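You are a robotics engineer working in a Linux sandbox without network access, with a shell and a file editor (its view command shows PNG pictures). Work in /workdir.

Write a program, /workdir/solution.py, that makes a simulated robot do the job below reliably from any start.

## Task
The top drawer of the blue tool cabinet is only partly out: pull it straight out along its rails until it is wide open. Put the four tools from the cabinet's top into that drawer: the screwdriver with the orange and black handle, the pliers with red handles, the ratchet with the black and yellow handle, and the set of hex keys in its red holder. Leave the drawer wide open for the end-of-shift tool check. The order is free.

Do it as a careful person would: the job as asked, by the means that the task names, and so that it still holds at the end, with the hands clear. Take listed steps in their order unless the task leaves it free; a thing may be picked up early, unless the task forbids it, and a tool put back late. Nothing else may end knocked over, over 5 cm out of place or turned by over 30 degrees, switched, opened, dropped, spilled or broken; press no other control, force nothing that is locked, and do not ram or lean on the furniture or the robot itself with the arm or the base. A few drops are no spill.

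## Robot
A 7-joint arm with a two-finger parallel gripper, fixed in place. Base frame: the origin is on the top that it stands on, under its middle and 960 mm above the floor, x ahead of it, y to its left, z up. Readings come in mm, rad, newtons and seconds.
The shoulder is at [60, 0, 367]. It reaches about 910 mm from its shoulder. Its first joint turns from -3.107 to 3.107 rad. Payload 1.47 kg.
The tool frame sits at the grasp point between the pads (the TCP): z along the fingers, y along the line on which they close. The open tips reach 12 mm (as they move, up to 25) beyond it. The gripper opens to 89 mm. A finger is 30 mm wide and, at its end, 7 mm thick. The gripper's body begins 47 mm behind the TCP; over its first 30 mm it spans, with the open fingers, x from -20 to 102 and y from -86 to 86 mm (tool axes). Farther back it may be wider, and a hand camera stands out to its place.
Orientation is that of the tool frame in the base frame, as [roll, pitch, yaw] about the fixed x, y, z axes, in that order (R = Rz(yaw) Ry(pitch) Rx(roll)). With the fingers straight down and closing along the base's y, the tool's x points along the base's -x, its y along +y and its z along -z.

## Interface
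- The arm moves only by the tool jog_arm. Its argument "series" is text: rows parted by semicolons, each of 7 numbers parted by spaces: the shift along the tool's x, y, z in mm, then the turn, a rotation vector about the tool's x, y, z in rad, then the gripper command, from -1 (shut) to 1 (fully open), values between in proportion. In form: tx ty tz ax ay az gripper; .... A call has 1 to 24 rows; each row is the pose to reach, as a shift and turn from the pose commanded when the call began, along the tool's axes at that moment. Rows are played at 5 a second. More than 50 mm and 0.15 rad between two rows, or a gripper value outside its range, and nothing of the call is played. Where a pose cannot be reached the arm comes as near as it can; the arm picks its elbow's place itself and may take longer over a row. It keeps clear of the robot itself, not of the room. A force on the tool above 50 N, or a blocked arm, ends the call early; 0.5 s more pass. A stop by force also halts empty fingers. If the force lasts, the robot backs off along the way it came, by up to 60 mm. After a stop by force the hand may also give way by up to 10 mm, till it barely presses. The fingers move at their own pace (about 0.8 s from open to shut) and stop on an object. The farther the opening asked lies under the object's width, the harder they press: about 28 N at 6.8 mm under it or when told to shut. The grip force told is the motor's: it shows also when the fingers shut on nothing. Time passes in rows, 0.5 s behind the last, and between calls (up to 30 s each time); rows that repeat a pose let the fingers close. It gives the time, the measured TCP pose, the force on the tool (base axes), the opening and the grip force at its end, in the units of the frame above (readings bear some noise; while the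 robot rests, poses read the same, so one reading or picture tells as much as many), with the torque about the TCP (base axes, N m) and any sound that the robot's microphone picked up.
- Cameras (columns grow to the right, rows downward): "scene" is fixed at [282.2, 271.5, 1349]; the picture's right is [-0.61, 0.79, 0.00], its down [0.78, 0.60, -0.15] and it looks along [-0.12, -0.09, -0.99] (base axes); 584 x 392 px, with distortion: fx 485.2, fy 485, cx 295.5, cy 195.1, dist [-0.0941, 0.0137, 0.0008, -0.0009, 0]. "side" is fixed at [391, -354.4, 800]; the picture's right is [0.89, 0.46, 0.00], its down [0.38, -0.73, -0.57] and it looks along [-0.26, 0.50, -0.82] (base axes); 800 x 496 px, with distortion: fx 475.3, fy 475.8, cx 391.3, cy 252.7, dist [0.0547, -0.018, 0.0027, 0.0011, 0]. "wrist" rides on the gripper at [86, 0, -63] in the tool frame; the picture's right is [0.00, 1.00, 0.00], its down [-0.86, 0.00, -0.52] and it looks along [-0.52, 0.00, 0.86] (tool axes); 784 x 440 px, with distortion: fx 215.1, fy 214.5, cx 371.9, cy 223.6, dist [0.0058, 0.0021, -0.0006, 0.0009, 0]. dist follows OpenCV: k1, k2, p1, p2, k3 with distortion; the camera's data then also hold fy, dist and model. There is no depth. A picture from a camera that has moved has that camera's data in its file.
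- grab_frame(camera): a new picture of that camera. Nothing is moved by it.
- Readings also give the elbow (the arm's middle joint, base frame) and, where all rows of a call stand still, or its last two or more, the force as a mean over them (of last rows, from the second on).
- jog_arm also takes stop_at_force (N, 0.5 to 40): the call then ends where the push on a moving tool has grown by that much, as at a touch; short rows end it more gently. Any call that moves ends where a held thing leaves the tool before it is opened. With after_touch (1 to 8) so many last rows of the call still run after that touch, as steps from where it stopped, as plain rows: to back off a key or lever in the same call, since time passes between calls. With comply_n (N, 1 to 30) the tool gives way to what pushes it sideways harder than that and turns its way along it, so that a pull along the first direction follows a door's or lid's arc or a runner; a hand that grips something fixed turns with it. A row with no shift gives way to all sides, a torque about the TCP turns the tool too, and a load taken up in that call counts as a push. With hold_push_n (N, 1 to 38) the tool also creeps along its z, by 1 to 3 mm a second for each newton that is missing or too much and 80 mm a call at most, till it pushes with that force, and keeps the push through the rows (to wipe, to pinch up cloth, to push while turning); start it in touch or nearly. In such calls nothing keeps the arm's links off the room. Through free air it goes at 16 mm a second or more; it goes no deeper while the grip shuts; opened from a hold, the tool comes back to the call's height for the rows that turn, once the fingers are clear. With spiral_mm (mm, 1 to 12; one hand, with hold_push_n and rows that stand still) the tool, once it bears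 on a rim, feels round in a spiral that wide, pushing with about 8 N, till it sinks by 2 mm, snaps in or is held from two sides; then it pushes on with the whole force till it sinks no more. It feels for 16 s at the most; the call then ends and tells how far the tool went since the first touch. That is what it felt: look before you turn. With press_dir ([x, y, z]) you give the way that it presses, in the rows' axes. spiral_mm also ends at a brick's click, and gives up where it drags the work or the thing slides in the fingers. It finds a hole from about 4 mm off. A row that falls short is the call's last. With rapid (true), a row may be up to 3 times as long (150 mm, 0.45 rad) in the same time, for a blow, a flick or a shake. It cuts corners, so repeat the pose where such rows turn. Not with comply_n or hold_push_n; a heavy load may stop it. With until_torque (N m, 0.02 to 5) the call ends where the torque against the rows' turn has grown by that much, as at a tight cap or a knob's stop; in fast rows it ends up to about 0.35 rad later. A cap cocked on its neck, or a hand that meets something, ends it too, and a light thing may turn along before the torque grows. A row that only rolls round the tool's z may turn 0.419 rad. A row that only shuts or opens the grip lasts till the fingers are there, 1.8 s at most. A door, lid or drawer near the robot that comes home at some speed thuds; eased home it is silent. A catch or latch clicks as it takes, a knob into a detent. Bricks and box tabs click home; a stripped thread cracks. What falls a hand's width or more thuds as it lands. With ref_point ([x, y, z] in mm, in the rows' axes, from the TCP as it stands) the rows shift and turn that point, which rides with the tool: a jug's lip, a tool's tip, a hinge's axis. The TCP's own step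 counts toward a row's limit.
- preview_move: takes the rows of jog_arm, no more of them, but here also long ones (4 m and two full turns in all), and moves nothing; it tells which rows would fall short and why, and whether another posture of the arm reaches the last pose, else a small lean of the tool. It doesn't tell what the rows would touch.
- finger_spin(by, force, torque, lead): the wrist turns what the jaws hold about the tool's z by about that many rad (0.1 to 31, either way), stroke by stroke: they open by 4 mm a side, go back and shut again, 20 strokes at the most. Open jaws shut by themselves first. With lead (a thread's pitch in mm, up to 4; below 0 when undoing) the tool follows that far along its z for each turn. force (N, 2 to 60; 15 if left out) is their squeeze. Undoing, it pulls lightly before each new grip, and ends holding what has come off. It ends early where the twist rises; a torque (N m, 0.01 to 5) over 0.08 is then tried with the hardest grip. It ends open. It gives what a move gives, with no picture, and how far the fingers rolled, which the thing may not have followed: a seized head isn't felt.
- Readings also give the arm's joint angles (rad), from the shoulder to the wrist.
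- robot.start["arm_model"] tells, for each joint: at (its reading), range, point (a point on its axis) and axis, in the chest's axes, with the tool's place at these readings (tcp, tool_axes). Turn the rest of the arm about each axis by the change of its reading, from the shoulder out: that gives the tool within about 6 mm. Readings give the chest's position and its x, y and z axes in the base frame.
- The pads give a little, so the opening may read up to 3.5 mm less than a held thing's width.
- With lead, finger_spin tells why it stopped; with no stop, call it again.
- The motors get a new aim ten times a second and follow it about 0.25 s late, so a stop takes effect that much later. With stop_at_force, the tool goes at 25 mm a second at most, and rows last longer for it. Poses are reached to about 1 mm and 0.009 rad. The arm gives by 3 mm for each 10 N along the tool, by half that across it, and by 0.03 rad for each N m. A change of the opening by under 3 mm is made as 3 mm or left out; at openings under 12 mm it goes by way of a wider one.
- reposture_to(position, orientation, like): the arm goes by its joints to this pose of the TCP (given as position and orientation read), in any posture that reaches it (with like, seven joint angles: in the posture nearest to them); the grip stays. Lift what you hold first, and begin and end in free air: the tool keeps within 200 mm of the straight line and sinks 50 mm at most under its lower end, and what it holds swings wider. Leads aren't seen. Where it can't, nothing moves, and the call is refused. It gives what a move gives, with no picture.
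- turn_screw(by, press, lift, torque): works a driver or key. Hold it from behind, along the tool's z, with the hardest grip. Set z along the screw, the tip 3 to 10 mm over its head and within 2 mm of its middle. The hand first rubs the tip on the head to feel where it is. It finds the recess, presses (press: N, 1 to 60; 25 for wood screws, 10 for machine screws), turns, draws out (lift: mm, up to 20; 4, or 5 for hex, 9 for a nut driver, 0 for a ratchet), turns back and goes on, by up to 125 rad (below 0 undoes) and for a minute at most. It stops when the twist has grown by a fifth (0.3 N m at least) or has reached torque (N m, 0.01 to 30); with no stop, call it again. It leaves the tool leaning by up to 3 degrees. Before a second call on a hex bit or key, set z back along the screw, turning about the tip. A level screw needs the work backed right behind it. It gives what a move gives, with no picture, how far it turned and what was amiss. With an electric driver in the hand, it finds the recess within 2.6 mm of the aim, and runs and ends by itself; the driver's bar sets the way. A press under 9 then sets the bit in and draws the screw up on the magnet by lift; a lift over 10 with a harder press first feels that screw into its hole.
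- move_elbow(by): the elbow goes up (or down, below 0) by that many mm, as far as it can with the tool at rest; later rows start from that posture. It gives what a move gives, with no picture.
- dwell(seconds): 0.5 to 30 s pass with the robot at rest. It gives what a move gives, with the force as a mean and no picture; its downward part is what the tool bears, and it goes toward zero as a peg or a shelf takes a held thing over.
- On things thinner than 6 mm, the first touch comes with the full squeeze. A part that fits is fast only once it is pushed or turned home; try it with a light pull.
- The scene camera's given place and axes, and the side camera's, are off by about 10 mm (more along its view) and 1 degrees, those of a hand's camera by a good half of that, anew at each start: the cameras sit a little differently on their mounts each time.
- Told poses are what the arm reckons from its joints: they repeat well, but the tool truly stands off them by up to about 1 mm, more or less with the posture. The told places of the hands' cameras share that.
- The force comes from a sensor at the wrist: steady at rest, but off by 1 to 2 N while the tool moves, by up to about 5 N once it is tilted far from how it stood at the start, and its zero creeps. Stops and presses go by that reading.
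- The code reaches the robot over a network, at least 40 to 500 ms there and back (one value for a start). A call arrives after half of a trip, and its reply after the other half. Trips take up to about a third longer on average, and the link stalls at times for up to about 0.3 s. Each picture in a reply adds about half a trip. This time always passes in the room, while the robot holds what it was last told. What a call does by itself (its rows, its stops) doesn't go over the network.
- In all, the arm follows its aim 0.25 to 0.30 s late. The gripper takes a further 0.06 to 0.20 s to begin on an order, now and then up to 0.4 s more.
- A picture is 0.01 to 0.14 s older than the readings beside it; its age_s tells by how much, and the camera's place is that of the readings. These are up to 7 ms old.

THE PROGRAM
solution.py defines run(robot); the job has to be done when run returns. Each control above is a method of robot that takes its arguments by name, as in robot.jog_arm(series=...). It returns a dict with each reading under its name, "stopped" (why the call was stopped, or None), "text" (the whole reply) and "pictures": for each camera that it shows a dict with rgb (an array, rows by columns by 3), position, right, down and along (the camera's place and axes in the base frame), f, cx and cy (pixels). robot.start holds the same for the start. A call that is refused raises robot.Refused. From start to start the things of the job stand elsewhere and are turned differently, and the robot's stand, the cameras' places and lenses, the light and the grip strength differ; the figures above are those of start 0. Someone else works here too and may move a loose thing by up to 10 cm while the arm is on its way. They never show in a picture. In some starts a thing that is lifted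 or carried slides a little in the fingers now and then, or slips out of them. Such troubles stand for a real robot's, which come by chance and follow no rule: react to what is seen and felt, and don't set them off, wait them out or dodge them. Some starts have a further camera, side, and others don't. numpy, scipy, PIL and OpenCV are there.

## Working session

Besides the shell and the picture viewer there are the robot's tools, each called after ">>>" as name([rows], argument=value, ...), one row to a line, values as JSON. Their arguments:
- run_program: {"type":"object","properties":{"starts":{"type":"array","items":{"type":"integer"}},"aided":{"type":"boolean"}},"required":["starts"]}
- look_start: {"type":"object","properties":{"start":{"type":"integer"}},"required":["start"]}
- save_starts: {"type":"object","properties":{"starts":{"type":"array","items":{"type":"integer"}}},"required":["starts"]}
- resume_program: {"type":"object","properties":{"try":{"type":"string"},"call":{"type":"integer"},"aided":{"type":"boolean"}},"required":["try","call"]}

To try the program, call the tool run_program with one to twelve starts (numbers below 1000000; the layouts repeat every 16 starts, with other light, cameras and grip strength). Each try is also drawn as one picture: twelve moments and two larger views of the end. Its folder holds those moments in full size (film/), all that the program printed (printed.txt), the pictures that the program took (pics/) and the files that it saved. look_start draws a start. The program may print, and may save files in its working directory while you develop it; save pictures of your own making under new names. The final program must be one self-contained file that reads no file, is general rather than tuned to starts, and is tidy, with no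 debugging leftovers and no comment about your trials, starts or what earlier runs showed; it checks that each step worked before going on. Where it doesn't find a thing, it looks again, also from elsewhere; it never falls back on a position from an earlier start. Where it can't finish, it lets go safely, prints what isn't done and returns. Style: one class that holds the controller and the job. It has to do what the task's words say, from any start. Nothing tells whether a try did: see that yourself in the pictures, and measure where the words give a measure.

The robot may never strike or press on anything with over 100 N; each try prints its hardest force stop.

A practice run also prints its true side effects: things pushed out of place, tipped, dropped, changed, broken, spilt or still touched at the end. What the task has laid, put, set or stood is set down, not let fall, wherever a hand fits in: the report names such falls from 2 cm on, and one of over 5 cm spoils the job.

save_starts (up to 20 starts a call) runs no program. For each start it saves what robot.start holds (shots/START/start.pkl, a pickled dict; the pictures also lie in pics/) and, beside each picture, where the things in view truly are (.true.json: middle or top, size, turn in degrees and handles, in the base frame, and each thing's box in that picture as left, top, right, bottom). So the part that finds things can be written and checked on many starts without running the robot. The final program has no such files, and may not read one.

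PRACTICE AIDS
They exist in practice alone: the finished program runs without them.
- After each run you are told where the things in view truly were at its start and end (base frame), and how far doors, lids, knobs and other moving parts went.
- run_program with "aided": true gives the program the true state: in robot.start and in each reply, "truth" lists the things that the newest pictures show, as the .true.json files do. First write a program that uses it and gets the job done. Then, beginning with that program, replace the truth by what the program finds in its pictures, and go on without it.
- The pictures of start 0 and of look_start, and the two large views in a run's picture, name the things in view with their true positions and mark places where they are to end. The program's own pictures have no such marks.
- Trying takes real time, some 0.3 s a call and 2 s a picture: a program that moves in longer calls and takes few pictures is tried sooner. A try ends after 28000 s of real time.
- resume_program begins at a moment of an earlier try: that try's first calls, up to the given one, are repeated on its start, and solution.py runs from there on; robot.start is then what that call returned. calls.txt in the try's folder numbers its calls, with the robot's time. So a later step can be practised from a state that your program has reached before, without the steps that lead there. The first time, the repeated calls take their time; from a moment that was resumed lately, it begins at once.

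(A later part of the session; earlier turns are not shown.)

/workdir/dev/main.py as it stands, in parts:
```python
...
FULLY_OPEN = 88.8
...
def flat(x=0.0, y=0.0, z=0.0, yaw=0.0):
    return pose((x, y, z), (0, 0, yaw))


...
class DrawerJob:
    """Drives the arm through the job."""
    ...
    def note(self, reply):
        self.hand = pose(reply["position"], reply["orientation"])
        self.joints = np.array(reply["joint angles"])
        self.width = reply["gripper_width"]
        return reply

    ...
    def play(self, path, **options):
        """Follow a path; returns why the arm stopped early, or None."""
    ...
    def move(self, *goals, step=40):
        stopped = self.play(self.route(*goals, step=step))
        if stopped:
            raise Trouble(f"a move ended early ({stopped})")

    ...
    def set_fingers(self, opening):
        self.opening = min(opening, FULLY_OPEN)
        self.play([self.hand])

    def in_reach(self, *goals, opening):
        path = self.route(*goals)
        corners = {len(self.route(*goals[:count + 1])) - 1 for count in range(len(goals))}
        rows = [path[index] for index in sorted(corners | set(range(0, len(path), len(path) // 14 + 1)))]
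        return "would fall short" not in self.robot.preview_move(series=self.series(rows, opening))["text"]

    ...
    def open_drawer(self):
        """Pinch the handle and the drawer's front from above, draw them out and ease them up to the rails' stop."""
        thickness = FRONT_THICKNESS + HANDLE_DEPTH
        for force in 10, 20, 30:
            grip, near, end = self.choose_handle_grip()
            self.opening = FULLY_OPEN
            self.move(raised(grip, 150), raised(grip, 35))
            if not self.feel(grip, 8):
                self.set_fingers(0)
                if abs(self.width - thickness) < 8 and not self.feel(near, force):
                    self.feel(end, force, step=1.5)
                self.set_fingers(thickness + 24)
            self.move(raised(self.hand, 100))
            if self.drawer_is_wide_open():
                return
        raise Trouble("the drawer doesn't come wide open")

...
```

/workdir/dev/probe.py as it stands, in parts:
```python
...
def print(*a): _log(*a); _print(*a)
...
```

>>> run_program(starts=[112,113,114,115,116,119,132,135,141,143,146,153])

```text
start 112: the program ran to its end; ended at 289 s after 124 calls; force stops 0; side effects: none; picture: runs/040_start112/film.png
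truly, at the start (base frame, mm): top tool cabinet drawer middle [200.0, 209.0, -88.0], slid to 130.0 (shut 0.0, open 375.0); cross screwdriver middle [471.0, 94.0, 15.0], turned -112.0 degrees; pliers middle [247.0, 97.0, 8.0], turned -160.0 degrees; ratchet middle [390.0, -120.0, 16.0], turned 129.0 degrees; hex key set middle [259.0, -118.0, 14.0], turned 88.0 degrees
truly, at the end (base frame, mm): top tool cabinet drawer middle [200.0, 454.0, -88.0], slid to 375.0 (shut 0.0, open 375.0); cross screwdriver middle [115.0, 418.0, -93.0], turned -180.0 degrees; top tool cabinet drawer inside top [200.0, 364.0, -108.0], turned 180.0 degrees; pliers middle [335.0, 496.0, -100.0], turned 180.0 degrees; ratchet middle [115.0, 489.0, -92.0], turned 180.0 degrees; hex key set middle [338.0, 418.0, -94.0], turned 180.0 degrees
truly, parts that move: top tool cabinet drawer slides from 0 (shut) to 375 (open) mm: 130 at the start, 130 to 375 on the way, 375 at the end; second tool cabinet drawer slides from 0 (shut) to 375 (open) mm: 0 at the start, 0 to 0 on the way, 0 at the end
Looking again: the screwdriver no longer lay where last seen.
All four tools lie in the wide open drawer.

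start 113: the program ran to its end; ended at 263 s after 124 calls; force stops 0; side effects: none; picture: runs/040_start113/film.png
truly, at the start (base frame, mm): top tool cabinet drawer middle [289.0, 6.0, -88.0], slid to 130.0 (shut 0.0, open 375.0); cross screwdriver middle [402.0, -266.0, 15.0], turned -108.0 degrees; pliers middle [234.0, -340.0, 8.0], turned -74.0 degrees; ratchet middle [179.0, -141.0, 16.0], turned 51.0 degrees; hex key set middle [178.0, -431.0, 14.0], turned -39.0 degrees
truly, at the end (base frame, mm): top tool cabinet drawer middle [462.0, 179.0, -88.0], slid to 375.0 (shut 0.0, open 375.0); cross screwdriver middle [379.0, 216.0, -100.0], turned -43.0 degrees; top tool cabinet drawer inside top [399.0, 116.0, -108.0], turned 135.0 degrees; pliers middle [525.0, 56.0, -100.0], turned -45.0 degrees; ratchet middle [580.0, 110.0, -92.0], turned 135.0 degrees; hex key set middle [425.0, 264.0, -94.0], turned -45.0 degrees
truly, parts that move: top tool cabinet drawer slides from 0 (shut) to 375 (open) mm: 130 at the start, 130 to 375 on the way, 375 at the end; third tool cabinet drawer slides from 0 (shut) to 375 (open) mm: 0 at the start, 0 to 0 on the way, 0 at the end; fourth tool cabinet drawer slides from 0 (shut) to 375 (open) mm: 0 at the start, 0 to 0 on the way, 0 at the end
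Looking again: the screwdriver no longer lay where last seen.
All four tools lie in the wide open drawer.

start 114: the program ran to its end; ended at 336 s after 145 calls; force stops 0; side effects: none; picture: runs/040_start114/film.png
truly, at the start (base frame, mm): top tool cabinet drawer middle [360.0, 77.0, -88.0], slid to 130.0 (shut 0.0, open 375.0); cross screwdriver middle [460.0, -176.0, 15.0], turned 45.0 degrees; pliers middle [236.0, 32.0, 8.0], turned -85.0 degrees; ratchet middle [265.0, -233.0, 16.0], turned 119.0 degrees; hex key set middle [279.0, -399.0, 14.0], turned -2.0 degrees
truly, at the end (base frame, mm): top tool cabinet drawer middle [533.0, 250.0, -88.0], slid to 375.0 (shut 0.0, open 375.0); cross screwdriver middle [659.0, 178.0, -93.0], turned -43.0 degrees; top tool cabinet drawer inside top [469.0, 187.0, -108.0], turned 135.0 degrees; pliers middle [445.0, 279.0, -100.0], turned -45.0 degrees; ratchet middle [605.0, 129.0, -92.0], turned 134.0 degrees; hex key set middle [503.0, 333.0, -94.0], turned -45.0 degrees
truly, parts that move: top tool cabinet drawer slides from 0 (shut) to 375 (open) mm: 130 at the start, 130 to 375 on the way, 375 at the end
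Looking again: a move ended early (stopped in row 10: the held thing left the tool; the commanded pose is now the measured one).
All four tools lie in the wide open drawer.

start 115: the program ran to its end; ended at 222 s after 112 calls; force stops 0; side effects: none; picture: runs/040_start115/film.png
truly, at the start (base frame, mm): top tool cabinet drawer middle [200.0, 209.0, -88.0], slid to 130.0 (shut 0.0, open 375.0); cross screwdriver middle [484.0, 53.0, 15.0], turned -97.0 degrees; pliers middle [382.0, 106.0, 8.0], turned -96.0 degrees; ratchet middle [282.0, 33.0, 16.0], turned -90.0 degrees; hex key set middle [448.0, -94.0, 14.0], turned 10.0 degrees
truly, at the end (base frame, mm): top tool cabinet drawer middle [200.0, 454.0, -88.0], slid to 375.0 (shut 0.0, open 375.0); cross screwdriver middle [338.0, 419.0, -93.0], turned -179.0 degrees; top tool cabinet drawer inside top [200.0, 364.0, -108.0], turned 180.0 degrees; pliers middle [340.0, 497.0, -100.0], turned -179.0 degrees; ratchet middle [117.0, 492.0, -92.0], turned 179.0 degrees; hex key set middle [119.0, 422.0, -94.0], turned 0.0 degrees
truly, parts that move: top tool cabinet drawer slides from 0 (shut) to 375 (open) mm: 130 at the start, 130 to 375 on the way, 375 at the end; second tool cabinet drawer slides from 0 (shut) to 375 (open) mm: 0 at the start, 0 to 0 on the way, 0 at the end; third tool cabinet drawer slides from 0 (shut) to 375 (open) mm: 0 at the start, 0 to 0 on the way, 0 at the end; fourth tool cabinet drawer slides from 0 (shut) to 375 (open) mm: 0 at the start, 0 to 0 on the way, 0 at the end
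All four tools lie in the wide open drawer.

start 116: the program ran to its end; ended at 653 s after 270 calls; force stops 0; side effects: none; picture: runs/040_start116/film.png
truly, at the start (base frame, mm): top tool cabinet drawer middle [360.0, 77.0, -88.0], slid to 130.0 (shut 0.0, open 375.0); cross screwdriver middle [447.0, -202.0, 15.0], turned -136.0 degrees; pliers middle [268.0, 27.0, 8.0], turned -148.0 degrees; ratchet middle [356.0, -122.0, 16.0], turned -176.0 degrees; hex key set middle [150.0, -235.0, 14.0], turned 60.0 degrees
truly, at the end (base frame, mm): top tool cabinet drawer middle [533.0, 250.0, -88.0], slid to 375.0 (shut 0.0, open 375.0); cross screwdriver middle [499.0, 337.0, -93.0], turned 134.0 degrees; top tool cabinet drawer inside top [469.0, 187.0, -108.0], turned 135.0 degrees; pliers middle [443.0, 281.0, -100.0], turned 135.0 degrees; ratchet middle [606.0, 133.0, -92.0], turned 136.0 degrees; hex key set middle [656.0, 179.0, -94.0], turned 135.0 degrees
truly, parts that move: top tool cabinet drawer slides from 0 (shut) to 375 (open) mm: 130 at the start, 130 to 375 on the way, 375 at the end
Looking again: a move ended early (stopped in row 11: the held thing left the tool; the commanded pose is now the measured one).
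Looking again: a move ended early (stopped in row 19: the held thing left the tool; the commanded pose is now the measured one).
Looking again: a move ended early (stopped in row 9: the held thing left the tool; the commanded pose is now the measured one).
Looking again: a move ended early (stopped in row 4: the held thing left the tool; the commanded pose is now the measured one).
Looking again: a move ended early (stopped in row 9: the held thing left the tool; the commanded pose is now the measured one).
Looking again: the fingers met something on their way down to the pliers.
All four tools lie in the wide open drawer.

start 119: the program ran to its end; ended at 250 s after 131 calls; force stops 0; side effects: none; picture: runs/040_start119/film.png
truly, at the start (base frame, mm): top tool cabinet drawer middle [360.0, 77.0, -88.0], slid to 130.0 (shut 0.0, open 375.0); cross screwdriver middle [472.0, -192.0, 15.0], turned 41.0 degrees; pliers middle [207.0, -36.0, 8.0], turned 127.0 degrees; ratchet middle [362.0, -197.0, 16.0], turned 49.0 degrees; hex key set middle [133.0, -229.0, 14.0], turned -128.0 degrees
truly, at the end (base frame, mm): top tool cabinet drawer middle [533.0, 250.0, -88.0], slid to 375.0 (shut 0.0, open 375.0); cross screwdriver middle [657.0, 175.0, -93.0], turned -44.0 degrees; top tool cabinet drawer inside top [470.0, 187.0, -108.0], turned 135.0 degrees; pliers middle [457.0, 287.0, -100.0], turned 136.0 degrees; ratchet middle [606.0, 127.0, -92.0], turned -46.0 degrees; hex key set middle [502.0, 332.0, -94.0], turned -46.0 degrees
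truly, parts that move: top tool cabinet drawer slides from 0 (shut) to 375 (open) mm: 130 at the start, 130 to 375 on the way, 375 at the end; second tool cabinet drawer slides from 0 (shut) to 375 (open) mm: 0 at the start, 0 to 0 on the way, 0 at the end; third tool cabinet drawer slides from 0 (shut) to 375 (open) mm: 0 at the start, 0 to 0 on the way, 0 at the end; fourth tool cabinet drawer slides from 0 (shut) to 375 (open) mm: 0 at the start, 0 to 0 on the way, 0 at the end
All four tools lie in the wide open drawer.

start 132: the program ran to its end; ended at 239 s after 114 calls; force stops 0; side effects: none; picture: runs/040_start132/film.png
truly, at the start (base frame, mm): top tool cabinet drawer middle [360.0, 77.0, -88.0], slid to 130.0 (shut 0.0, open 375.0); cross screwdriver middle [447.0, -202.0, 15.0], turned -136.0 degrees; top tool cabinet drawer inside top [296.0, 14.0, -108.0], turned 135.0 degrees; pliers middle [268.0, 27.0, 8.0], turned -148.0 degrees; ratchet middle [356.0, -122.0, 16.0], turned -176.0 degrees; hex key set middle [150.0, -235.0, 14.0], turned 60.0 degrees
truly, at the end (base frame, mm): top tool cabinet drawer middle [533.0, 250.0, -88.0], slid to 375.0 (shut 0.0, open 375.0); cross screwdriver middle [603.0, 133.0, -93.0], turned 135.0 degrees; top tool cabinet drawer inside top [469.0, 187.0, -108.0], turned 135.0 degrees; pliers middle [660.0, 187.0, -100.0], turned 135.0 degrees; ratchet middle [497.0, 338.0, -92.0], turned 135.0 degrees; hex key set middle [450.0, 285.0, -94.0], turned 135.0 degrees
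truly, parts that move: top tool cabinet drawer slides from 0 (shut) to 375 (open) mm: 130 at the start, 130 to 375 on the way, 375 at the end; second tool cabinet drawer slides from 0 (shut) to 375 (open) mm: 0 at the start, 0 to 0 on the way, 0 at the end; third tool cabinet drawer slides from 0 (shut) to 375 (open) mm: 0 at the start, 0 to 0 on the way, 0 at the end; fourth tool cabinet drawer slides from 0 (shut) to 375 (open) mm: 0 at the start, 0 to 0 on the way, 0 at the end
All four tools lie in the wide open drawer.

start 135: the program ran to its end; ended at 287 s after 132 calls; force stops 0; side effects: none; picture: runs/040_start135/film.png
truly, at the start (base frame, mm): top tool cabinet drawer middle [360.0, 77.0, -88.0], slid to 130.0 (shut 0.0, open 375.0); cross screwdriver middle [472.0, -191.0, 15.0], turned 41.0 degrees; pliers middle [207.0, -36.0, 8.0], turned 127.0 degrees; ratchet middle [362.0, -196.0, 16.0], turned 49.0 degrees; hex key set middle [133.0, -229.0, 14.0], turned -128.0 degrees
truly, at the end (base frame, mm): top tool cabinet drawer middle [533.0, 250.0, -88.0], slid to 375.0 (shut 0.0, open 375.0); cross screwdriver middle [650.0, 184.0, -93.0], turned -44.0 degrees; top tool cabinet drawer inside top [469.0, 187.0, -108.0], turned 135.0 degrees; pliers middle [448.0, 293.0, -100.0], turned 135.0 degrees; ratchet middle [600.0, 134.0, -92.0], turned -45.0 degrees; hex key set middle [491.0, 339.0, -94.0], turned -44.0 degrees
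truly, parts that move: top tool cabinet drawer slides from 0 (shut) to 375 (open) mm: 130 at the start, 129.9 to 375 on the way, 375 at the end
All four tools lie in the wide open drawer.

start 141: the program ran to its end; ended at 292 s after 148 calls; force stops 0; side effects: none; picture: runs/040_start141/film.png
truly, at the start (base frame, mm): top tool cabinet drawer middle [200.0, 209.0, -88.0], slid to 130.0 (shut 0.0, open 375.0); cross screwdriver middle [471.0, 100.0, 15.0], turned 96.0 degrees; pliers middle [355.0, 81.0, 8.0], turned -64.0 degrees; ratchet middle [234.0, -140.0, 16.0], turned 80.0 degrees; hex key set middle [458.0, -148.0, 14.0], turned 159.0 degrees
truly, at the end (base frame, mm): top tool cabinet drawer middle [200.0, 454.0, -88.0], slid to 375.0 (shut 0.0, open 375.0); cross screwdriver middle [334.0, 490.0, -93.0], turned 1.0 degrees; top tool cabinet drawer inside top [200.0, 364.0, -108.0], turned -180.0 degrees; pliers middle [333.0, 412.0, -100.0], turned 0.0 degrees; ratchet middle [113.0, 418.0, -92.0], turned -179.0 degrees; hex key set middle [116.0, 489.0, -94.0], turned 180.0 degrees
truly, parts that move: top tool cabinet drawer slides from 0 (shut) to 375 (open) mm: 130 at the start, 130 to 375 on the way, 375 at the end; fourth tool cabinet drawer slides from 0 (shut) to 375 (open) mm: 0 at the start, 0 to 0 on the way, 0 at the end
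Looking again: a move ended early (stopped in row 4: the held thing left the tool; the commanded pose is now the measured one).
Looking again: a move ended early (stopped in row 8: the held thing left the tool; the commanded pose is now the measured one).
All four tools lie in the wide open drawer.

start 143: the program ran to its end; ended at 274 s after 133 calls; force stops 1, the hardest at 50 N; side effects: none; picture: runs/040_start143/film.png
truly, at the start (base frame, mm): top tool cabinet drawer middle [309.0, -200.0, -88.0], slid to 130.0 (shut 0.0, open 375.0); cross screwdriver middle [213.0, -327.0, 15.0], turned 141.0 degrees; pliers middle [196.0, -119.0, 8.0], turned 31.0 degrees; ratchet middle [4.0, -291.0, 16.0], turned -75.0 degrees; hex key set middle [-7.0, -453.0, 14.0], turned 26.0 degrees
truly, at the end (base frame, mm): top tool cabinet drawer middle [554.0, -200.0, -88.0], slid to 375.0 (shut 0.0, open 375.0); cross screwdriver middle [590.0, -334.0, -93.0], turned 90.0 degrees; top tool cabinet drawer inside top [464.0, -200.0, -108.0], turned 90.0 degrees; pliers middle [526.0, -115.0, -100.0], turned 90.0 degrees; ratchet middle [518.0, -334.0, -92.0], turned -90.0 degrees; hex key set middle [590.0, -119.0, -94.0], turned 90.0 degrees
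truly, parts that move: top tool cabinet drawer slides from 0 (shut) to 375 (open) mm: 130 at the start, 130 to 375 on the way, 375 at the end; second tool cabinet drawer slides from 0 (shut) to 375 (open) mm: 0 at the start, 0 to 0 on the way, 0 at the end; third tool cabinet drawer slides from 0 (shut) to 375 (open) mm: 0 at the start, 0 to 0 on the way, 0 at the end; fourth tool cabinet drawer slides from 0 (shut) to 375 (open) mm: 0 at the start, 0 to 0 on the way, 0 at the end
All four tools lie in the wide open drawer.

start 146: the program ran to its end; ended at 255 s after 127 calls; force stops 0; side effects: none; picture: runs/040_start146/film.png
truly, at the start (base frame, mm): top tool cabinet drawer middle [360.0, 77.0, -88.0], slid to 130.0 (shut 0.0, open 375.0); cross screwdriver middle [460.0, -176.0, 15.0], turned 45.0 degrees; pliers middle [236.0, 32.0, 8.0], turned -85.0 degrees; ratchet middle [265.0, -233.0, 16.0], turned 119.0 degrees; hex key set middle [279.0, -399.0, 14.0], turned -2.0 degrees
truly, at the end (base frame, mm): top tool cabinet drawer middle [533.0, 250.0, -88.0], slid to 375.0 (shut 0.0, open 375.0); cross screwdriver middle [656.0, 179.0, -93.0], turned -44.0 degrees; top tool cabinet drawer inside top [469.0, 187.0, -108.0], turned 135.0 degrees; pliers middle [444.0, 281.0, -100.0], turned -46.0 degrees; ratchet middle [604.0, 132.0, -92.0], turned 135.0 degrees; hex key set middle [497.0, 336.0, -94.0], turned -45.0 degrees
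truly, parts that move: top tool cabinet drawer slides from 0 (shut) to 375 (open) mm: 130 at the start, 130 to 375 on the way, 375 at the end; second tool cabinet drawer slides from 0 (shut) to 375 (open) mm: 0 at the start, 0 to 0 on the way, 0 at the end; third tool cabinet drawer slides from 0 (shut) to 375 (open) mm: 0 at the start, 0 to 0 on the way, 0 at the end; fourth tool cabinet drawer slides from 0 (shut) to 375 (open) mm: 0 at the start, 0 to 0 on the way, 0 at the end
Looking again: the fingers met something on their way down to the pliers.
All four tools lie in the wide open drawer.

start 153: the program ran to its end; ended at 263 s after 112 calls; force stops 0; side effects: none; picture: runs/040_start153/film.png
truly, at the start (base frame, mm): top tool cabinet drawer middle [218.0, -64.0, -88.0], slid to 130.0 (shut 0.0, open 375.0); cross screwdriver middle [275.0, -350.0, 15.0], turned 98.0 degrees; pliers middle [25.0, -267.0, 8.0], turned -152.0 degrees; ratchet middle [141.0, -394.0, 16.0], turned 140.0 degrees; hex key set middle [123.0, -541.0, 14.0], turned -66.0 degrees
truly, at the end (base frame, mm): top tool cabinet drawer middle [392.0, 109.0, -88.0], slid to 375.0 (shut 0.0, open 375.0); cross screwdriver middle [507.0, 39.0, -93.0], turned 137.0 degrees; top tool cabinet drawer inside top [328.0, 45.0, -108.0], turned 135.0 degrees; pliers middle [458.0, -17.0, -100.0], turned -45.0 degrees; ratchet middle [355.0, 196.0, -92.0], turned 135.0 degrees; hex key set middle [307.0, 144.0, -94.0], turned -45.0 degrees
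truly, parts that move: top tool cabinet drawer slides from 0 (shut) to 375 (open) mm: 130 at the start, 130 to 375 on the way, 375 at the end
All four tools lie in the wide open drawer.
```

```bash
cd /workdir; cat > solution.py <<'EOF'
def run(robot):
    print(robot.start["text"])
EOF
head -60 runs/040_start143/calls.txt | tr '\n' ';'
```

```text
1 0.2 s grab_frame;2 4.2 s jog_arm;3 4.5 s grab_frame;4 7.8 s jog_arm;5 8.0 s grab_frame;6 11.3 s jog_arm;7 11.6 s grab_frame;8 12.5 s preview_move;9 16.2 s jog_arm;10 18.4 s jog_arm;11 20.0 s jog_arm;12 27.0 s jog_arm;13 30.9 s jog_arm;14 33.8 s jog_arm;15 35.1 s jog_arm;16 36.6 s jog_arm;17 37.8 s jog_arm;18 39.8 s jog_arm;19 40.0 s grab_frame;20 43.1 s jog_arm;21 43.4 s grab_frame;22 52.1 s preview_move;23 54.5 s jog_arm;24 54.7 s grab_frame;25 55.6 s preview_move;26 57.0 s jog_arm;27 58.2 s jog_arm;28 60.8 s jog_arm;29 61.0 s grab_frame;30 63.7 s jog_arm;31 64.0 s preview_move;32 65.6 s jog_arm;33 67.8 s jog_arm;34 72.4 s jog_arm;35 75.3 s jog_arm;36 76.7 s jog_arm;37 78.2 s jog_arm;38 79.7 s jog_arm;39 79.9 s grab_frame;40 82.2 s jog_arm;41 85.6 s jog_arm;42 87.0 s reposture_to;43 87.3 s grab_frame;44 95.0 s preview_move;45 99.6 s jog_arm;46 99.8 s grab_frame;47 101.1 s preview_move;48 102.3 s jog_arm;49 103.6 s jog_arm;50 106.2 s jog_arm;51 106.5 s grab_frame;52 108.7 s jog_arm;53 110.6 s preview_move;54 111.5 s jog_arm;55 116.3 s jog_arm;56 117.3 s jog_arm;57 118.6 s jog_arm;58 119.8 s jog_arm;59 120.9 s jog_arm;60 125.7 s jog_arm;
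```

View /workdir/runs/040_start113/film.png

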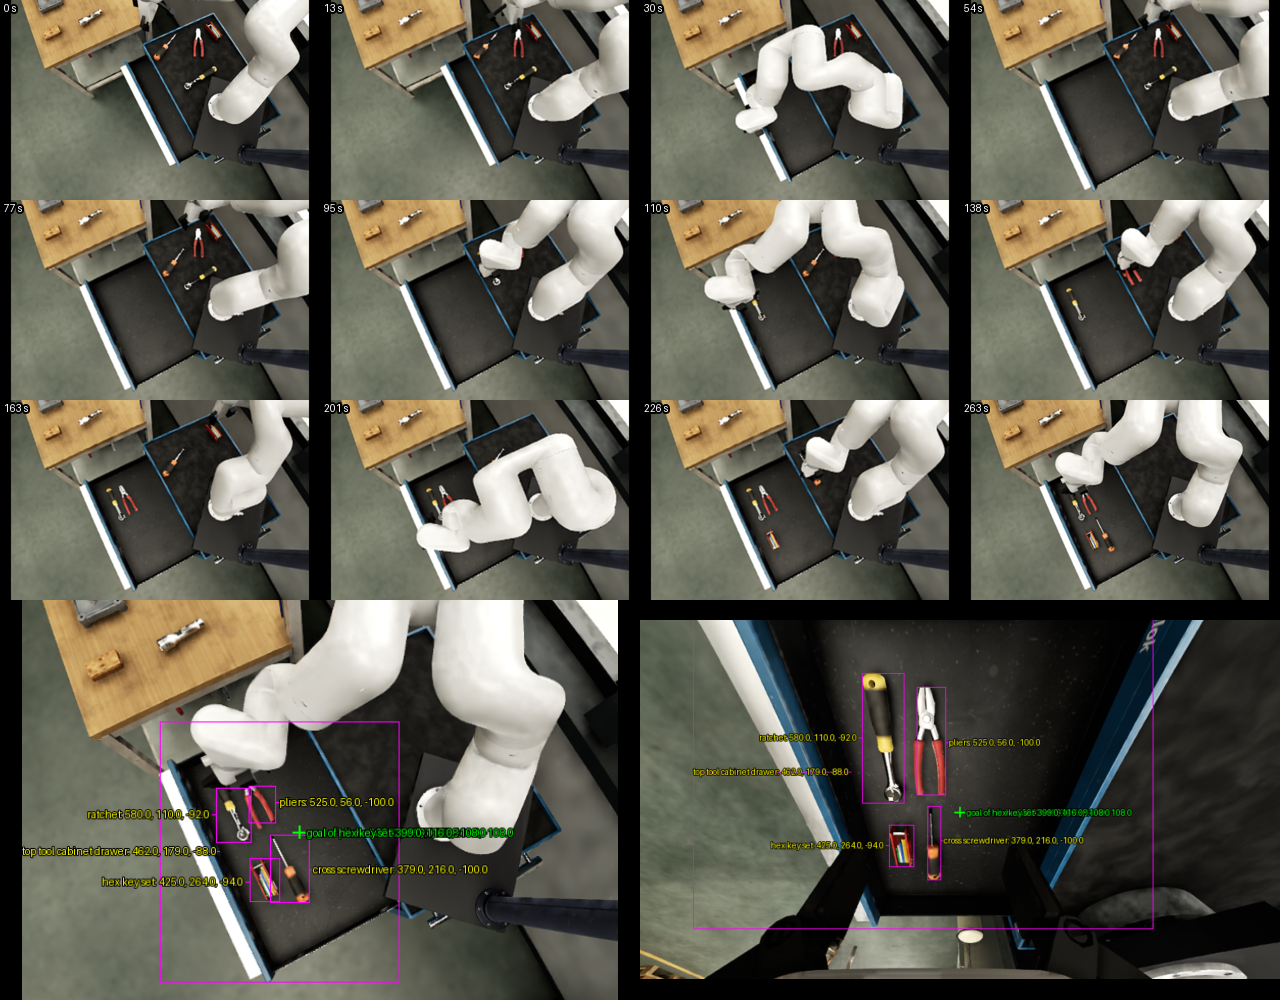

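>>> resume_program(try="040_start143", call=22)

```text
start 143: the program ran to its end; ended at 52 s after 0 calls; force stops 1, the hardest at 50 N; side effects: none; picture: runs/041_start143/film.png
truly, at the start (base frame, mm): top tool cabinet drawer middle [309.0, -200.0, -88.0], slid to 130.0 (shut 0.0, open 375.0); cross screwdriver middle [213.0, -327.0, 15.0], turned 141.0 degrees; pliers middle [196.0, -119.0, 8.0], turned 31.0 degrees; ratchet middle [4.0, -291.0, 16.0], turned -75.0 degrees; hex key set middle [-7.0, -453.0, 14.0], turned 26.0 degrees
truly, at the end (base frame, mm): top tool cabinet drawer middle [554.0, -200.0, -88.0], slid to 375.0 (shut 0.0, open 375.0); cross screwdriver middle [213.0, -327.0, 15.0], turned 141.0 degrees; top tool cabinet drawer inside top [464.0, -200.0, -108.0], turned 90.0 degrees; pliers middle [196.0, -119.0, 8.0], turned 31.0 degrees; ratchet middle [4.0, -291.0, 16.0], turned -75.0 degrees; hex key set middle [-7.0, -453.0, 14.0], turned 26.0 degrees
truly, parts that move: top tool cabinet drawer slides from 0 (shut) to 375 (open) mm: 130 at the start, 130 to 375 on the way, 375 at the end; second tool cabinet drawer slides from 0 (shut) to 375 (open) mm: 0 at the start, 0 to 0 on the way, 0 at the end; third tool cabinet drawer slides from 0 (shut) to 375 (open) mm: 0 at the start, 0 to 0 on the way, 0 at the end; fourth tool cabinet drawer slides from 0 (shut) to 375 (open) mm: 0 at the start, 0 to 0 on the way, 0 at the end
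every row is in reach
```

```bash
cd /workdir; cat > solution.py <<'EOF'
def run(robot):
    print(robot.start["text"])
    for t in robot.grab_frame(camera="wrist").get("truth", []):
        if "screw" in t["name"]: print(t)
EOF
tail -16 runs/040_start113/calls.txt | tr '\n' ';'
```

```text
109 221.8 s jog_arm;110 222.1 s preview_move;111 223.7 s jog_arm;112 226.3 s jog_arm;113 231.1 s jog_arm;114 232.2 s jog_arm;115 235.2 s jog_arm;116 236.5 s jog_arm;117 237.8 s jog_arm;118 239.3 s jog_arm;119 239.4 s grab_frame;120 251.5 s jog_arm;121 254.4 s jog_arm;122 254.7 s grab_frame;123 262.2 s jog_arm;124 262.4 s grab_frame;
```

>>> resume_program(try="040_start143", call=13)

```text
start 143: the program ran to its end; ended at 31 s after 1 calls; force stops 1, the hardest at 50 N; side effects: tool chest drawer6 is still touched; picture: runs/042_start143/film.png
truly, at the start (base frame, mm): top tool cabinet drawer middle [309.0, -200.0, -88.0], slid to 130.0 (shut 0.0, open 375.0); cross screwdriver middle [213.0, -327.0, 15.0], turned 141.0 degrees; pliers middle [196.0, -119.0, 8.0], turned 31.0 degrees; ratchet middle [4.0, -291.0, 16.0], turned -75.0 degrees; hex key set middle [-7.0, -453.0, 14.0], turned 26.0 degrees
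truly, at the end (base frame, mm): top tool cabinet drawer middle [543.0, -200.0, -88.0], slid to 364.3 (shut 0.0, open 375.0); cross screwdriver middle [213.0, -327.0, 15.0], turned 141.0 degrees; top tool cabinet drawer inside top [453.0, -200.0, -108.0], turned 90.0 degrees; pliers middle [196.0, -119.0, 8.0], turned 31.0 degrees; ratchet middle [4.0, -291.0, 16.0], turned -75.0 degrees; hex key set middle [-7.0, -453.0, 14.0], turned 26.0 degrees
truly, parts that move: top tool cabinet drawer slides from 0 (shut) to 375 (open) mm: 130 at the start, 130 to 364.3 on the way, 364.3 at the end; second tool cabinet drawer slides from 0 (shut) to 375 (open) mm: 0 at the start, 0 to 0 on the way, 0 at the end; third tool cabinet drawer slides from 0 (shut) to 375 (open) mm: 0 at the start, 0 to 0 on the way, 0 at the end; fourth tool cabinet drawer slides from 0 (shut) to 375 (open) mm: 0 at the start, 0 to 0 on the way, 0 at the end
time_s: 30.9
position: [680.9, -199.0, -35.1]
orientation: [3.138, 0.003, -1.571]
contact_force: [-3.1, 2.8, 0.0]
torque: [0.0, -0.32, -0.01]
gripper_width: 53.9
finger_force: 27.8
joint angles: [-0.415, 1.229, 0.152, 1.199, -0.209, 0.735, 1.363]
elbow: [332.0, -111.2, 417.1]
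joints allow a turn about the tool's z of: [2.094, -4.712]
chest position: [-0.1, -0.0, 366.9]
chest axes: [[1.0, 0.0, 0.0], [0.0, 1.0, 0.0], [0.0, 0.0, 1.0]]
stops so far: 1, the hardest at 50 N
```

>>> resume_program(try="040_start143", call=14)

```text
start 143: the program ran to its end; ended at 34 s after 1 calls; force stops 0; side effects: tool chest drawer6 is still touched; picture: runs/043_start143/film.png
truly, at the start (base frame, mm): top tool cabinet drawer middle [309.0, -200.0, -88.0], slid to 130.0 (shut 0.0, open 375.0); cross screwdriver middle [213.0, -327.0, 15.0], turned 141.0 degrees; pliers middle [196.0, -119.0, 8.0], turned 31.0 degrees; ratchet middle [4.0, -291.0, 16.0], turned -75.0 degrees; hex key set middle [-7.0, -453.0, 14.0], turned 26.0 degrees
truly, at the end (base frame, mm): top tool cabinet drawer middle [554.0, -200.0, -88.0], slid to 375.0 (shut 0.0, open 375.0); cross screwdriver middle [213.0, -327.0, 15.0], turned 141.0 degrees; top tool cabinet drawer inside top [464.0, -200.0, -108.0], turned 90.0 degrees; pliers middle [196.0, -119.0, 8.0], turned 31.0 degrees; ratchet middle [4.0, -291.0, 16.0], turned -75.0 degrees; hex key set middle [-7.0, -453.0, 14.0], turned 26.0 degrees
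truly, parts that move: top tool cabinet drawer slides from 0 (shut) to 375 (open) mm: 130 at the start, 130 to 375 on the way, 375 at the end
time_s: 33.8
position: [692.0, -199.0, -35.4]
orientation: [-3.14, 0.005, -1.571]
contact_force: [1.2, 1.5, -0.1]
torque: [-0.12, 0.38, 0.05]
gripper_width: 53.9
finger_force: 27.8
joint angles: [-0.403, 1.267, 0.152, 1.119, -0.201, 0.768, 1.358]
elbow: [335.0, -109.2, 405.1]
joints allow a turn about the tool's z of: [2.094, -4.712]
chest position: [-0.1, -0.0, 366.9]
chest axes: [[1.0, 0.0, 0.0], [0.0, 1.0, 0.0], [0.0, 0.0, 1.0]]
stops so far: 1, the hardest at 50 N
stopped in row 10: the force on the tool changed by as much as was asked; the commanded pose now lies on the row's line, as far along as the tool got
```

>>> resume_program(try="040_start113", call=116, aided=true)

```text
start 113: the program ran to its end; ended at 237 s after 1 calls; force stops 0; side effects: none; picture: runs/044_start113/film.png
truly, at the start (base frame, mm): top tool cabinet drawer middle [289.0, 6.0, -88.0], slid to 130.0 (shut 0.0, open 375.0); cross screwdriver middle [402.0, -266.0, 15.0], turned -108.0 degrees; pliers middle [234.0, -340.0, 8.0], turned -74.0 degrees; ratchet middle [179.0, -141.0, 16.0], turned 51.0 degrees; hex key set middle [178.0, -431.0, 14.0], turned -39.0 degrees
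truly, at the end (base frame, mm): top tool cabinet drawer middle [462.0, 179.0, -88.0], slid to 375.0 (shut 0.0, open 375.0); cross screwdriver middle [379.0, 216.0, -100.0], turned -43.0 degrees; top tool cabinet drawer inside top [399.0, 116.0, -108.0], turned 135.0 degrees; pliers middle [525.0, 56.0, -100.0], turned -45.0 degrees; ratchet middle [580.0, 110.0, -92.0], turned 135.0 degrees; hex key set middle [425.0, 264.0, -94.0], turned -45.0 degrees; third tool cabinet drawer middle [197.0, -86.0, -275.0], slid to 0.0 (shut 0.0, open 375.0)
truly, parts that move: top tool cabinet drawer slides from 0 (shut) to 375 (open) mm: 130 at the start, 130 to 375 on the way, 375 at the end; third tool cabinet drawer slides from 0 (shut) to 375 (open) mm: 0 at the start, 0 to 0 on the way, 0 at the end; fourth tool cabinet drawer slides from 0 (shut) to 375 (open) mm: 0 at the start, 0 to 0 on the way, 0 at the end
time_s: 236.5
position: [347.1, 244.8, -81.9]
orientation: [3.136, 0.002, -0.782]
contact_force: [-0.2, -0.2, 0.0]
mean force: [-0.18, 0.07, 0.12]
torque: [0.03, -0.02, -0.02]
gripper_width: 51.6
finger_force: 0.0
joint angles: [0.651, 0.885, -0.052, 2.328, -0.574, -0.077, 1.972]
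elbow: [268.0, 155.1, 511.8]
joints allow a turn about the tool's z of: [2.618, -5.585]
chest position: [0.1, -0.0, 367.2]
chest axes: [[1.0, 0.0, 0.0], [0.0, 1.0, 0.0], [0.0, 0.0, 1.0]]
{'name': 'cross screwdriver', 'centre': [379.0, 216.0, -100.0], 'size': [204.0, 34.0, 31.0], 'yaw': -43.0, 'tilt': 157, 'foot_top_z': [-132.0, -68.0], 'handles': [[338.0, 254.0, -93.0]]}
```

```bash
cd /workdir; cat > solution.py <<'EOF'
def run(robot):
    print(robot.start["text"])
EOF
```

```text
(no output)
```

>>> resume_program(try="040_start143", call=2)

```text
start 143: the program ran to its end; ended at 4 s after 0 calls; force stops 0; side effects: none; picture: runs/045_start143/film.png
truly, at the start (base frame, mm): top tool cabinet drawer middle [309.0, -200.0, -88.0], slid to 130.0 (shut 0.0, open 375.0); cross screwdriver middle [213.0, -327.0, 15.0], turned 141.0 degrees; pliers middle [196.0, -119.0, 8.0], turned 31.0 degrees; ratchet middle [4.0, -291.0, 16.0], turned -75.0 degrees; hex key set middle [-7.0, -453.0, 14.0], turned 26.0 degrees
truly, at the end (base frame, mm): top tool cabinet drawer middle [309.0, -200.0, -88.0], slid to 130.0 (shut 0.0, open 375.0); cross screwdriver middle [213.0, -327.0, 15.0], turned 141.0 degrees; pliers middle [196.0, -119.0, 8.0], turned 31.0 degrees; ratchet middle [4.0, -291.0, 16.0], turned -75.0 degrees; hex key set middle [-7.0, -453.0, 14.0], turned 26.0 degrees
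truly, parts that move: top tool cabinet drawer slides from 0 (shut) to 375 (open) mm: 130 at the start, 130 to 130 on the way, 130 at the end
time_s: 4.2
position: [104.8, -399.2, 219.6]
orientation: [-3.141, 0.001, -3.073]
contact_force: [0.0, -0.1, -0.1]
torque: [0.01, -0.01, 0.0]
gripper_width: 88.7
finger_force: 0.0
joint angles: [-1.44, -0.061, -0.019, 2.447, 0.0, 0.754, 1.614]
elbow: [64.0, -34.2, 663.1]
joints allow a turn about the tool's z of: [1.396, -4.712]
chest position: [-0.1, -0.0, 366.9]
chest axes: [[1.0, 0.0, 0.0], [0.0, 1.0, 0.0], [0.0, 0.0, 1.0]]
```

>>> resume_program(try="040_start143", call=10)

```text
start 143: the program ran to its end; ended at 19 s after 0 calls; force stops 0; side effects: none; picture: runs/046_start143/film.png
truly, at the start (base frame, mm): top tool cabinet drawer middle [309.0, -200.0, -88.0], slid to 130.0 (shut 0.0, open 375.0); cross screwdriver middle [213.0, -327.0, 15.0], turned 141.0 degrees; pliers middle [196.0, -119.0, 8.0], turned 31.0 degrees; ratchet middle [4.0, -291.0, 16.0], turned -75.0 degrees; hex key set middle [-7.0, -453.0, 14.0], turned 26.0 degrees
truly, at the end (base frame, mm): top tool cabinet drawer middle [309.0, -200.0, -88.0], slid to 130.0 (shut 0.0, open 375.0); cross screwdriver middle [213.0, -327.0, 15.0], turned 141.0 degrees; top tool cabinet drawer inside top [219.0, -200.0, -108.0], turned 90.0 degrees; pliers middle [196.0, -119.0, 8.0], turned 31.0 degrees; ratchet middle [4.0, -291.0, 16.0], turned -75.0 degrees; hex key set middle [-7.0, -453.0, 14.0], turned 26.0 degrees; second tool cabinet drawer middle [179.0, -200.0, -181.0], slid to 0.0 (shut 0.0, open 375.0); third tool cabinet drawer middle [179.0, -200.0, -275.0], slid to 0.0 (shut 0.0, open 375.0); fourth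 tool cabinet drawer middle [179.0, -200.0, -368.0], slid to 0.0 (shut 0.0, open 375.0)
truly, parts that move: top tool cabinet drawer slides from 0 (shut) to 375 (open) mm: 130 at the start, 130 to 130 on the way, 130 at the end; second tool cabinet drawer slides from 0 (shut) to 375 (open) mm: 0 at the start, 0 to 0 on the way, 0 at the end; third tool cabinet drawer slides from 0 (shut) to 375 (open) mm: 0 at the start, 0 to 0 on the way, 0 at the end; fourth tool cabinet drawer slides from 0 (shut) to 375 (open) mm: 0 at the start, 0 to 0 on the way, 0 at the end
time_s: 18.4
position: [448.8, -198.9, -35.5]
orientation: [-3.14, -0.007, -1.572]
contact_force: [0.0, 0.2, 0.0]
torque: [-0.04, 0.02, -0.01]
gripper_width: 88.7
finger_force: 0.0
joint angles: [-0.579, 0.771, 0.054, 2.241, -0.333, 0.131, 1.363]
elbow: [264.0, -130.2, 541.1]
joints allow a turn about the tool's z of: [2.793, -5.061]
chest position: [-0.1, -0.0, 366.9]
chest axes: [[1.0, 0.0, 0.0], [0.0, 1.0, 0.0], [0.0, 0.0, 1.0]]
```

>>> resume_program(try="040_start143", call=11)

```text
start 143: the program ran to its end; ended at 20 s after 0 calls; force stops 1, the hardest at 50 N; side effects: tool chest drawer6 is still touched; picture: runs/047_start143/film.png
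truly, at the start (base frame, mm): top tool cabinet drawer middle [309.0, -200.0, -88.0], slid to 130.0 (shut 0.0, open 375.0); cross screwdriver middle [213.0, -327.0, 15.0], turned 141.0 degrees; pliers middle [196.0, -119.0, 8.0], turned 31.0 degrees; ratchet middle [4.0, -291.0, 16.0], turned -75.0 degrees; hex key set middle [-7.0, -453.0, 14.0], turned 26.0 degrees
truly, at the end (base frame, mm): top tool cabinet drawer middle [310.0, -200.0, -88.0], slid to 130.8 (shut 0.0, open 375.0); cross screwdriver middle [213.0, -327.0, 15.0], turned 141.0 degrees; top tool cabinet drawer inside top [220.0, -200.0, -108.0], turned 90.0 degrees; pliers middle [196.0, -119.0, 8.0], turned 31.0 degrees; ratchet middle [4.0, -291.0, 16.0], turned -75.0 degrees; hex key set middle [-7.0, -453.0, 14.0], turned 26.0 degrees; second tool cabinet drawer middle [179.0, -200.0, -181.0], slid to 0.0 (shut 0.0, open 375.0); third tool cabinet drawer middle [179.0, -200.0, -275.0], slid to 0.0 (shut 0.0, open 375.0); fourth tool cabinet drawer middle [179.0, -200.0, -368.0], slid to 0.0 (shut 0.0, open 375.0)
truly, parts that move: top tool cabinet drawer slides from 0 (shut) to 375 (open) mm: 130 at the start, 130 to 130.8 on the way, 130.8 at the end; second tool cabinet drawer slides from 0 (shut) to 375 (open) mm: 0 at the start, 0 to 0 on the way, 0 at the end; third tool cabinet drawer slides from 0 (shut) to 375 (open) mm: 0 at the start, 0 to 0 on the way, 0 at the end; fourth tool cabinet drawer slides from 0 (shut) to 375 (open) mm: 0 at the start, 0 to 0 on the way, 0 at the end
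time_s: 20.0
position: [447.9, -199.3, -35.7]
orientation: [3.14, -0.004, -1.571]
contact_force: [0.8, 0.1, -1.8]
mean force: [0.0, 0.0, -0.55]
torque: [-0.12, -0.64, 0.1]
gripper_width: 53.9
finger_force: 28.3
joint angles: [-0.586, 0.771, 0.059, 2.239, -0.332, 0.138, 1.356]
elbow: [262.9, -131.0, 540.1]
joints allow a turn about the tool's z of: [2.793, -5.061]
chest position: [-0.1, -0.0, 366.9]
chest axes: [[1.0, 0.0, 0.0], [0.0, 1.0, 0.0], [0.0, 0.0, 1.0]]
stops so far: 1, the hardest at 50 N
stopped in row 1: the force on the tool passed its limit at 50 N (the readings are from after the stop); the commanded pose is now the measured one
```

```bash
cd /workdir; cat > /tmp/t_shut.py <<'EOF'

def run(robot):
    job = DrawerJob(robot)
    def staged_calls():
        out = []
        for opening in (*np.arange(66, 49, -4), 0):
            job.opening = opening; out.append(job.play([job.hand]))
        return out
    def staged_rows():
        job.opening = 0
        series = "; ".join(job.series([job.hand], o) for o in (*np.arange(70, 45, -3.5), 0))
        return job.note(robot.jog_arm(series=series))["stopped"]
    def direct():
        job.opening = 0
        return job.play([job.hand])
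    for way in direct, staged_rows, staged_calls:
        res = []
        for offset in (1, -1, 2, -2, 3, -3, 5, -5):
            job.set_fingers(FULLY_OPEN)
            job.move(job.hand @ flat(y=offset))
            r = way()
            res.append((offset, "STOP" if "passed" in str(r) else "-", job.width))
        print(way.__name__, res)
EOF
python3 - <<'EOF'
src=open('/workdir/dev/main.py').read()
open('/workdir/solution.py','w').write(src+open('/tmp/t_shut.py').read())
EOF
```

```text
(no output)
```

>>> resume_program(try="040_start143", call=10)

```text
start 143: the program ran to its end; ended at 188 s after 112 calls; force stops 0; side effects: tool chest drawer6 is still touched; picture: runs/048_start143/film.png
truly, at the start (base frame, mm): top tool cabinet drawer middle [309.0, -200.0, -88.0], slid to 130.0 (shut 0.0, open 375.0); cross screwdriver middle [213.0, -327.0, 15.0], turned 141.0 degrees; pliers middle [196.0, -119.0, 8.0], turned 31.0 degrees; ratchet middle [4.0, -291.0, 16.0], turned -75.0 degrees; hex key set middle [-7.0, -453.0, 14.0], turned 26.0 degrees
truly, at the end (base frame, mm): top tool cabinet drawer middle [310.0, -200.0, -88.0], slid to 131.3 (shut 0.0, open 375.0); cross screwdriver middle [213.0, -327.0, 15.0], turned 141.0 degrees; top tool cabinet drawer inside top [220.0, -200.0, -108.0], turned 90.0 degrees; pliers middle [196.0, -119.0, 8.0], turned 31.0 degrees; ratchet middle [4.0, -291.0, 16.0], turned -75.0 degrees; hex key set middle [-7.0, -453.0, 14.0], turned 26.0 degrees; second tool cabinet drawer middle [179.0, -200.0, -181.0], slid to 0.0 (shut 0.0, open 375.0); third tool cabinet drawer middle [179.0, -200.0, -275.0], slid to 0.0 (shut 0.0, open 375.0); fourth tool cabinet drawer middle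 [179.0, -200.0, -368.0], slid to 0.0 (shut 0.0, open 375.0)
truly, parts that move: top tool cabinet drawer slides from 0 (shut) to 375 (open) mm: 130 at the start, 127.4 to 132.4 on the way, 131.3 at the end; second tool cabinet drawer slides from 0 (shut) to 375 (open) mm: 0 at the start, 0 to 0 on the way, 0 at the end; third tool cabinet drawer slides from 0 (shut) to 375 (open) mm: 0 at the start, 0 to 0 on the way, 0 at the end; fourth tool cabinet drawer slides from 0 (shut) to 375 (open) mm: 0 at the start, 0 to 0 on the way, 0 at the end
direct [(1, '-', 53.9), (-1, '-', 53.9), (2, '-', 53.9), (-2, '-', 53.9), (3, '-', 53.9), (-3, '-', 53.9), (5, '-', 53.9), (-5, '-', 53.9)]
staged_rows [(1, '-', 53.9), (-1, '-', 53.9), (2, '-', 53.9), (-2, '-', 53.9), (3, '-', 53.9), (-3, '-', 53.9), (5, '-', 53.9), (-5, '-', 53.9)]
staged_calls [(1, '-', 53.9), (-1, '-', 53.9), (2, '-', 53.9), (-2, '-', 53.9), (3, '-', 53.9), (-3, '-', 53.9), (5, '-', 53.9), (-5, '-', 53.9)]
```

```bash
cd /workdir; cat > /tmp/t_shut.py <<'EOF'

def run(robot):
    job = DrawerJob(robot)
    def shut(openings, force, sign):
        job.opening = 0
        series = "; ".join(job.series([job.hand @ flat(x=sign * 0.6 * (k + 1))], o) for k, o in enumerate(openings))
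        return job.note(robot.jog_arm(series=series, stop_at_force=force))["stopped"]
    sign = 1
    for name, openings in ("direct", [0] * 8), ("staged", [*np.arange(70, 45, -3.5), 0]):
        for force in 8, 15, 25, 40:
            res = []
            for offset in (1.5, -1.5, 3, -3, 5, -5):
                job.set_fingers(FULLY_OPEN if name == "direct" else 74)
                job.move(job.hand @ flat(y=offset))
                sign = -sign
                r = shut(openings, force, sign)
                res.append("X" if r else "-")
                job.set_fingers(0)
            print(name, force, "".join(res))
EOF
python3 - <<'EOF'
src=open('/workdir/dev/main.py').read()
open('/workdir/solution.py','w').write(src+open('/tmp/t_shut.py').read())
EOF
```

```text
(no output)
```

>>> resume_program(try="040_start143", call=10)

```text
start 143: the program ran to its end; ended at 345 s after 192 calls; force stops 0; side effects: tool chest drawer6 is still touched; picture: runs/049_start143/film.png
truly, at the start (base frame, mm): top tool cabinet drawer middle [309.0, -200.0, -88.0], slid to 130.0 (shut 0.0, open 375.0); cross screwdriver middle [213.0, -327.0, 15.0], turned 141.0 degrees; pliers middle [196.0, -119.0, 8.0], turned 31.0 degrees; ratchet middle [4.0, -291.0, 16.0], turned -75.0 degrees; hex key set middle [-7.0, -453.0, 14.0], turned 26.0 degrees
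truly, at the end (base frame, mm): top tool cabinet drawer middle [310.0, -200.0, -88.0], slid to 130.8 (shut 0.0, open 375.0); cross screwdriver middle [213.0, -327.0, 15.0], turned 141.0 degrees; top tool cabinet drawer inside top [220.0, -200.0, -108.0], turned 90.0 degrees; pliers middle [196.0, -119.0, 8.0], turned 31.0 degrees; ratchet middle [4.0, -291.0, 16.0], turned -75.0 degrees; hex key set middle [-7.0, -453.0, 14.0], turned 26.0 degrees; second tool cabinet drawer middle [179.0, -200.0, -181.0], slid to 0.0 (shut 0.0, open 375.0); third tool cabinet drawer middle [179.0, -200.0, -275.0], slid to 0.0 (shut 0.0, open 375.0); fourth tool cabinet drawer middle [179.0, -200.0, -368.0], slid to 0.0 (shut 0.0, open 375.0)
truly, parts that move: top tool cabinet drawer slides from 0 (shut) to 375 (open) mm: 130 at the start, 127.8 to 132.4 on the way, 130.8 at the end; second tool cabinet drawer slides from 0 (shut) to 375 (open) mm: 0 at the start, 0 to 0 on the way, 0 at the end; third tool cabinet drawer slides from 0 (shut) to 375 (open) mm: 0 at the start, 0 to 0 on the way, 0 at the end; fourth tool cabinet drawer slides from 0 (shut) to 375 (open) mm: 0 at the start, 0 to 0 on the way, 0 at the end
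direct 8 ---X--
direct 15 ------
direct 25 ------
direct 40 ------
staged 8 ------
staged 15 ------
staged 25 ------
staged 40 ------
```

```bash
cd /workdir; python3 - <<'EOF'
p='/workdir/dev/main.py'
s=open(p).read()
def rep(a,b):
    global s
    assert s.count(a)==1,(s.count(a),a)
    s=s.replace(a,b)
rep('''    def in_reach(self, *goals, opening):''','''    def shut_gently(self, width):
        """Shut the fingers in small steps on something rigid of about that width."""
        for opening in *np.arange(width + 14, width - 3, -4), 0:
            self.set_fingers(opening)

    def in_reach(self, *goals, opening):''')
rep('''                self.set_fingers(0)
                if abs(self.width - thickness) < 8''','''                self.shut_gently(thickness)
                if abs(self.width - thickness) < 8''')
open(p,'w').write(s)
EOF
cp dev/main.py solution.py; ls runs/040_start135/pics | head -12; cat runs/040_start135/pics/*2_wrist.json 2>/dev/null | head -30
```

```text
000_scene.json
000_scene.png
000_side.json
000_side.png
000_wrist.json
000_wrist.png
001_scene.json
001_scene.png
005_wrist.json
005_wrist.png
008_wrist.json
008_wrist.png
{"position": [503.9, -165.9, 188.8], "right": [0.6511, -0.759, -0.0014], "down": [-0.6489, -0.5576, 0.5177], "along": [-0.3938, -0.3361, -0.8555], "f": 215.1, "cx": 371.9, "cy": 223.6, "fy": 214.5, "dist": [0.0058, 0.0021, -0.0006, 0.0009, 0], "model": "radial", "age_s": 0.075}{"position": [638.4, 67.9, 193.5], "right": [-0.698, -0.7161, -0.0002], "down": [-0.6131, 0.5973, 0.5172], "along": [-0.3702, 0.3611, -0.8559], "f": 215.1, "cx": 371.9, "cy": 223.6, "fy": 214.5, "dist": [0.0058, 0.0021, -0.0006, 0.0009, 0], "model": "radial", "age_s": 0.082}
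```

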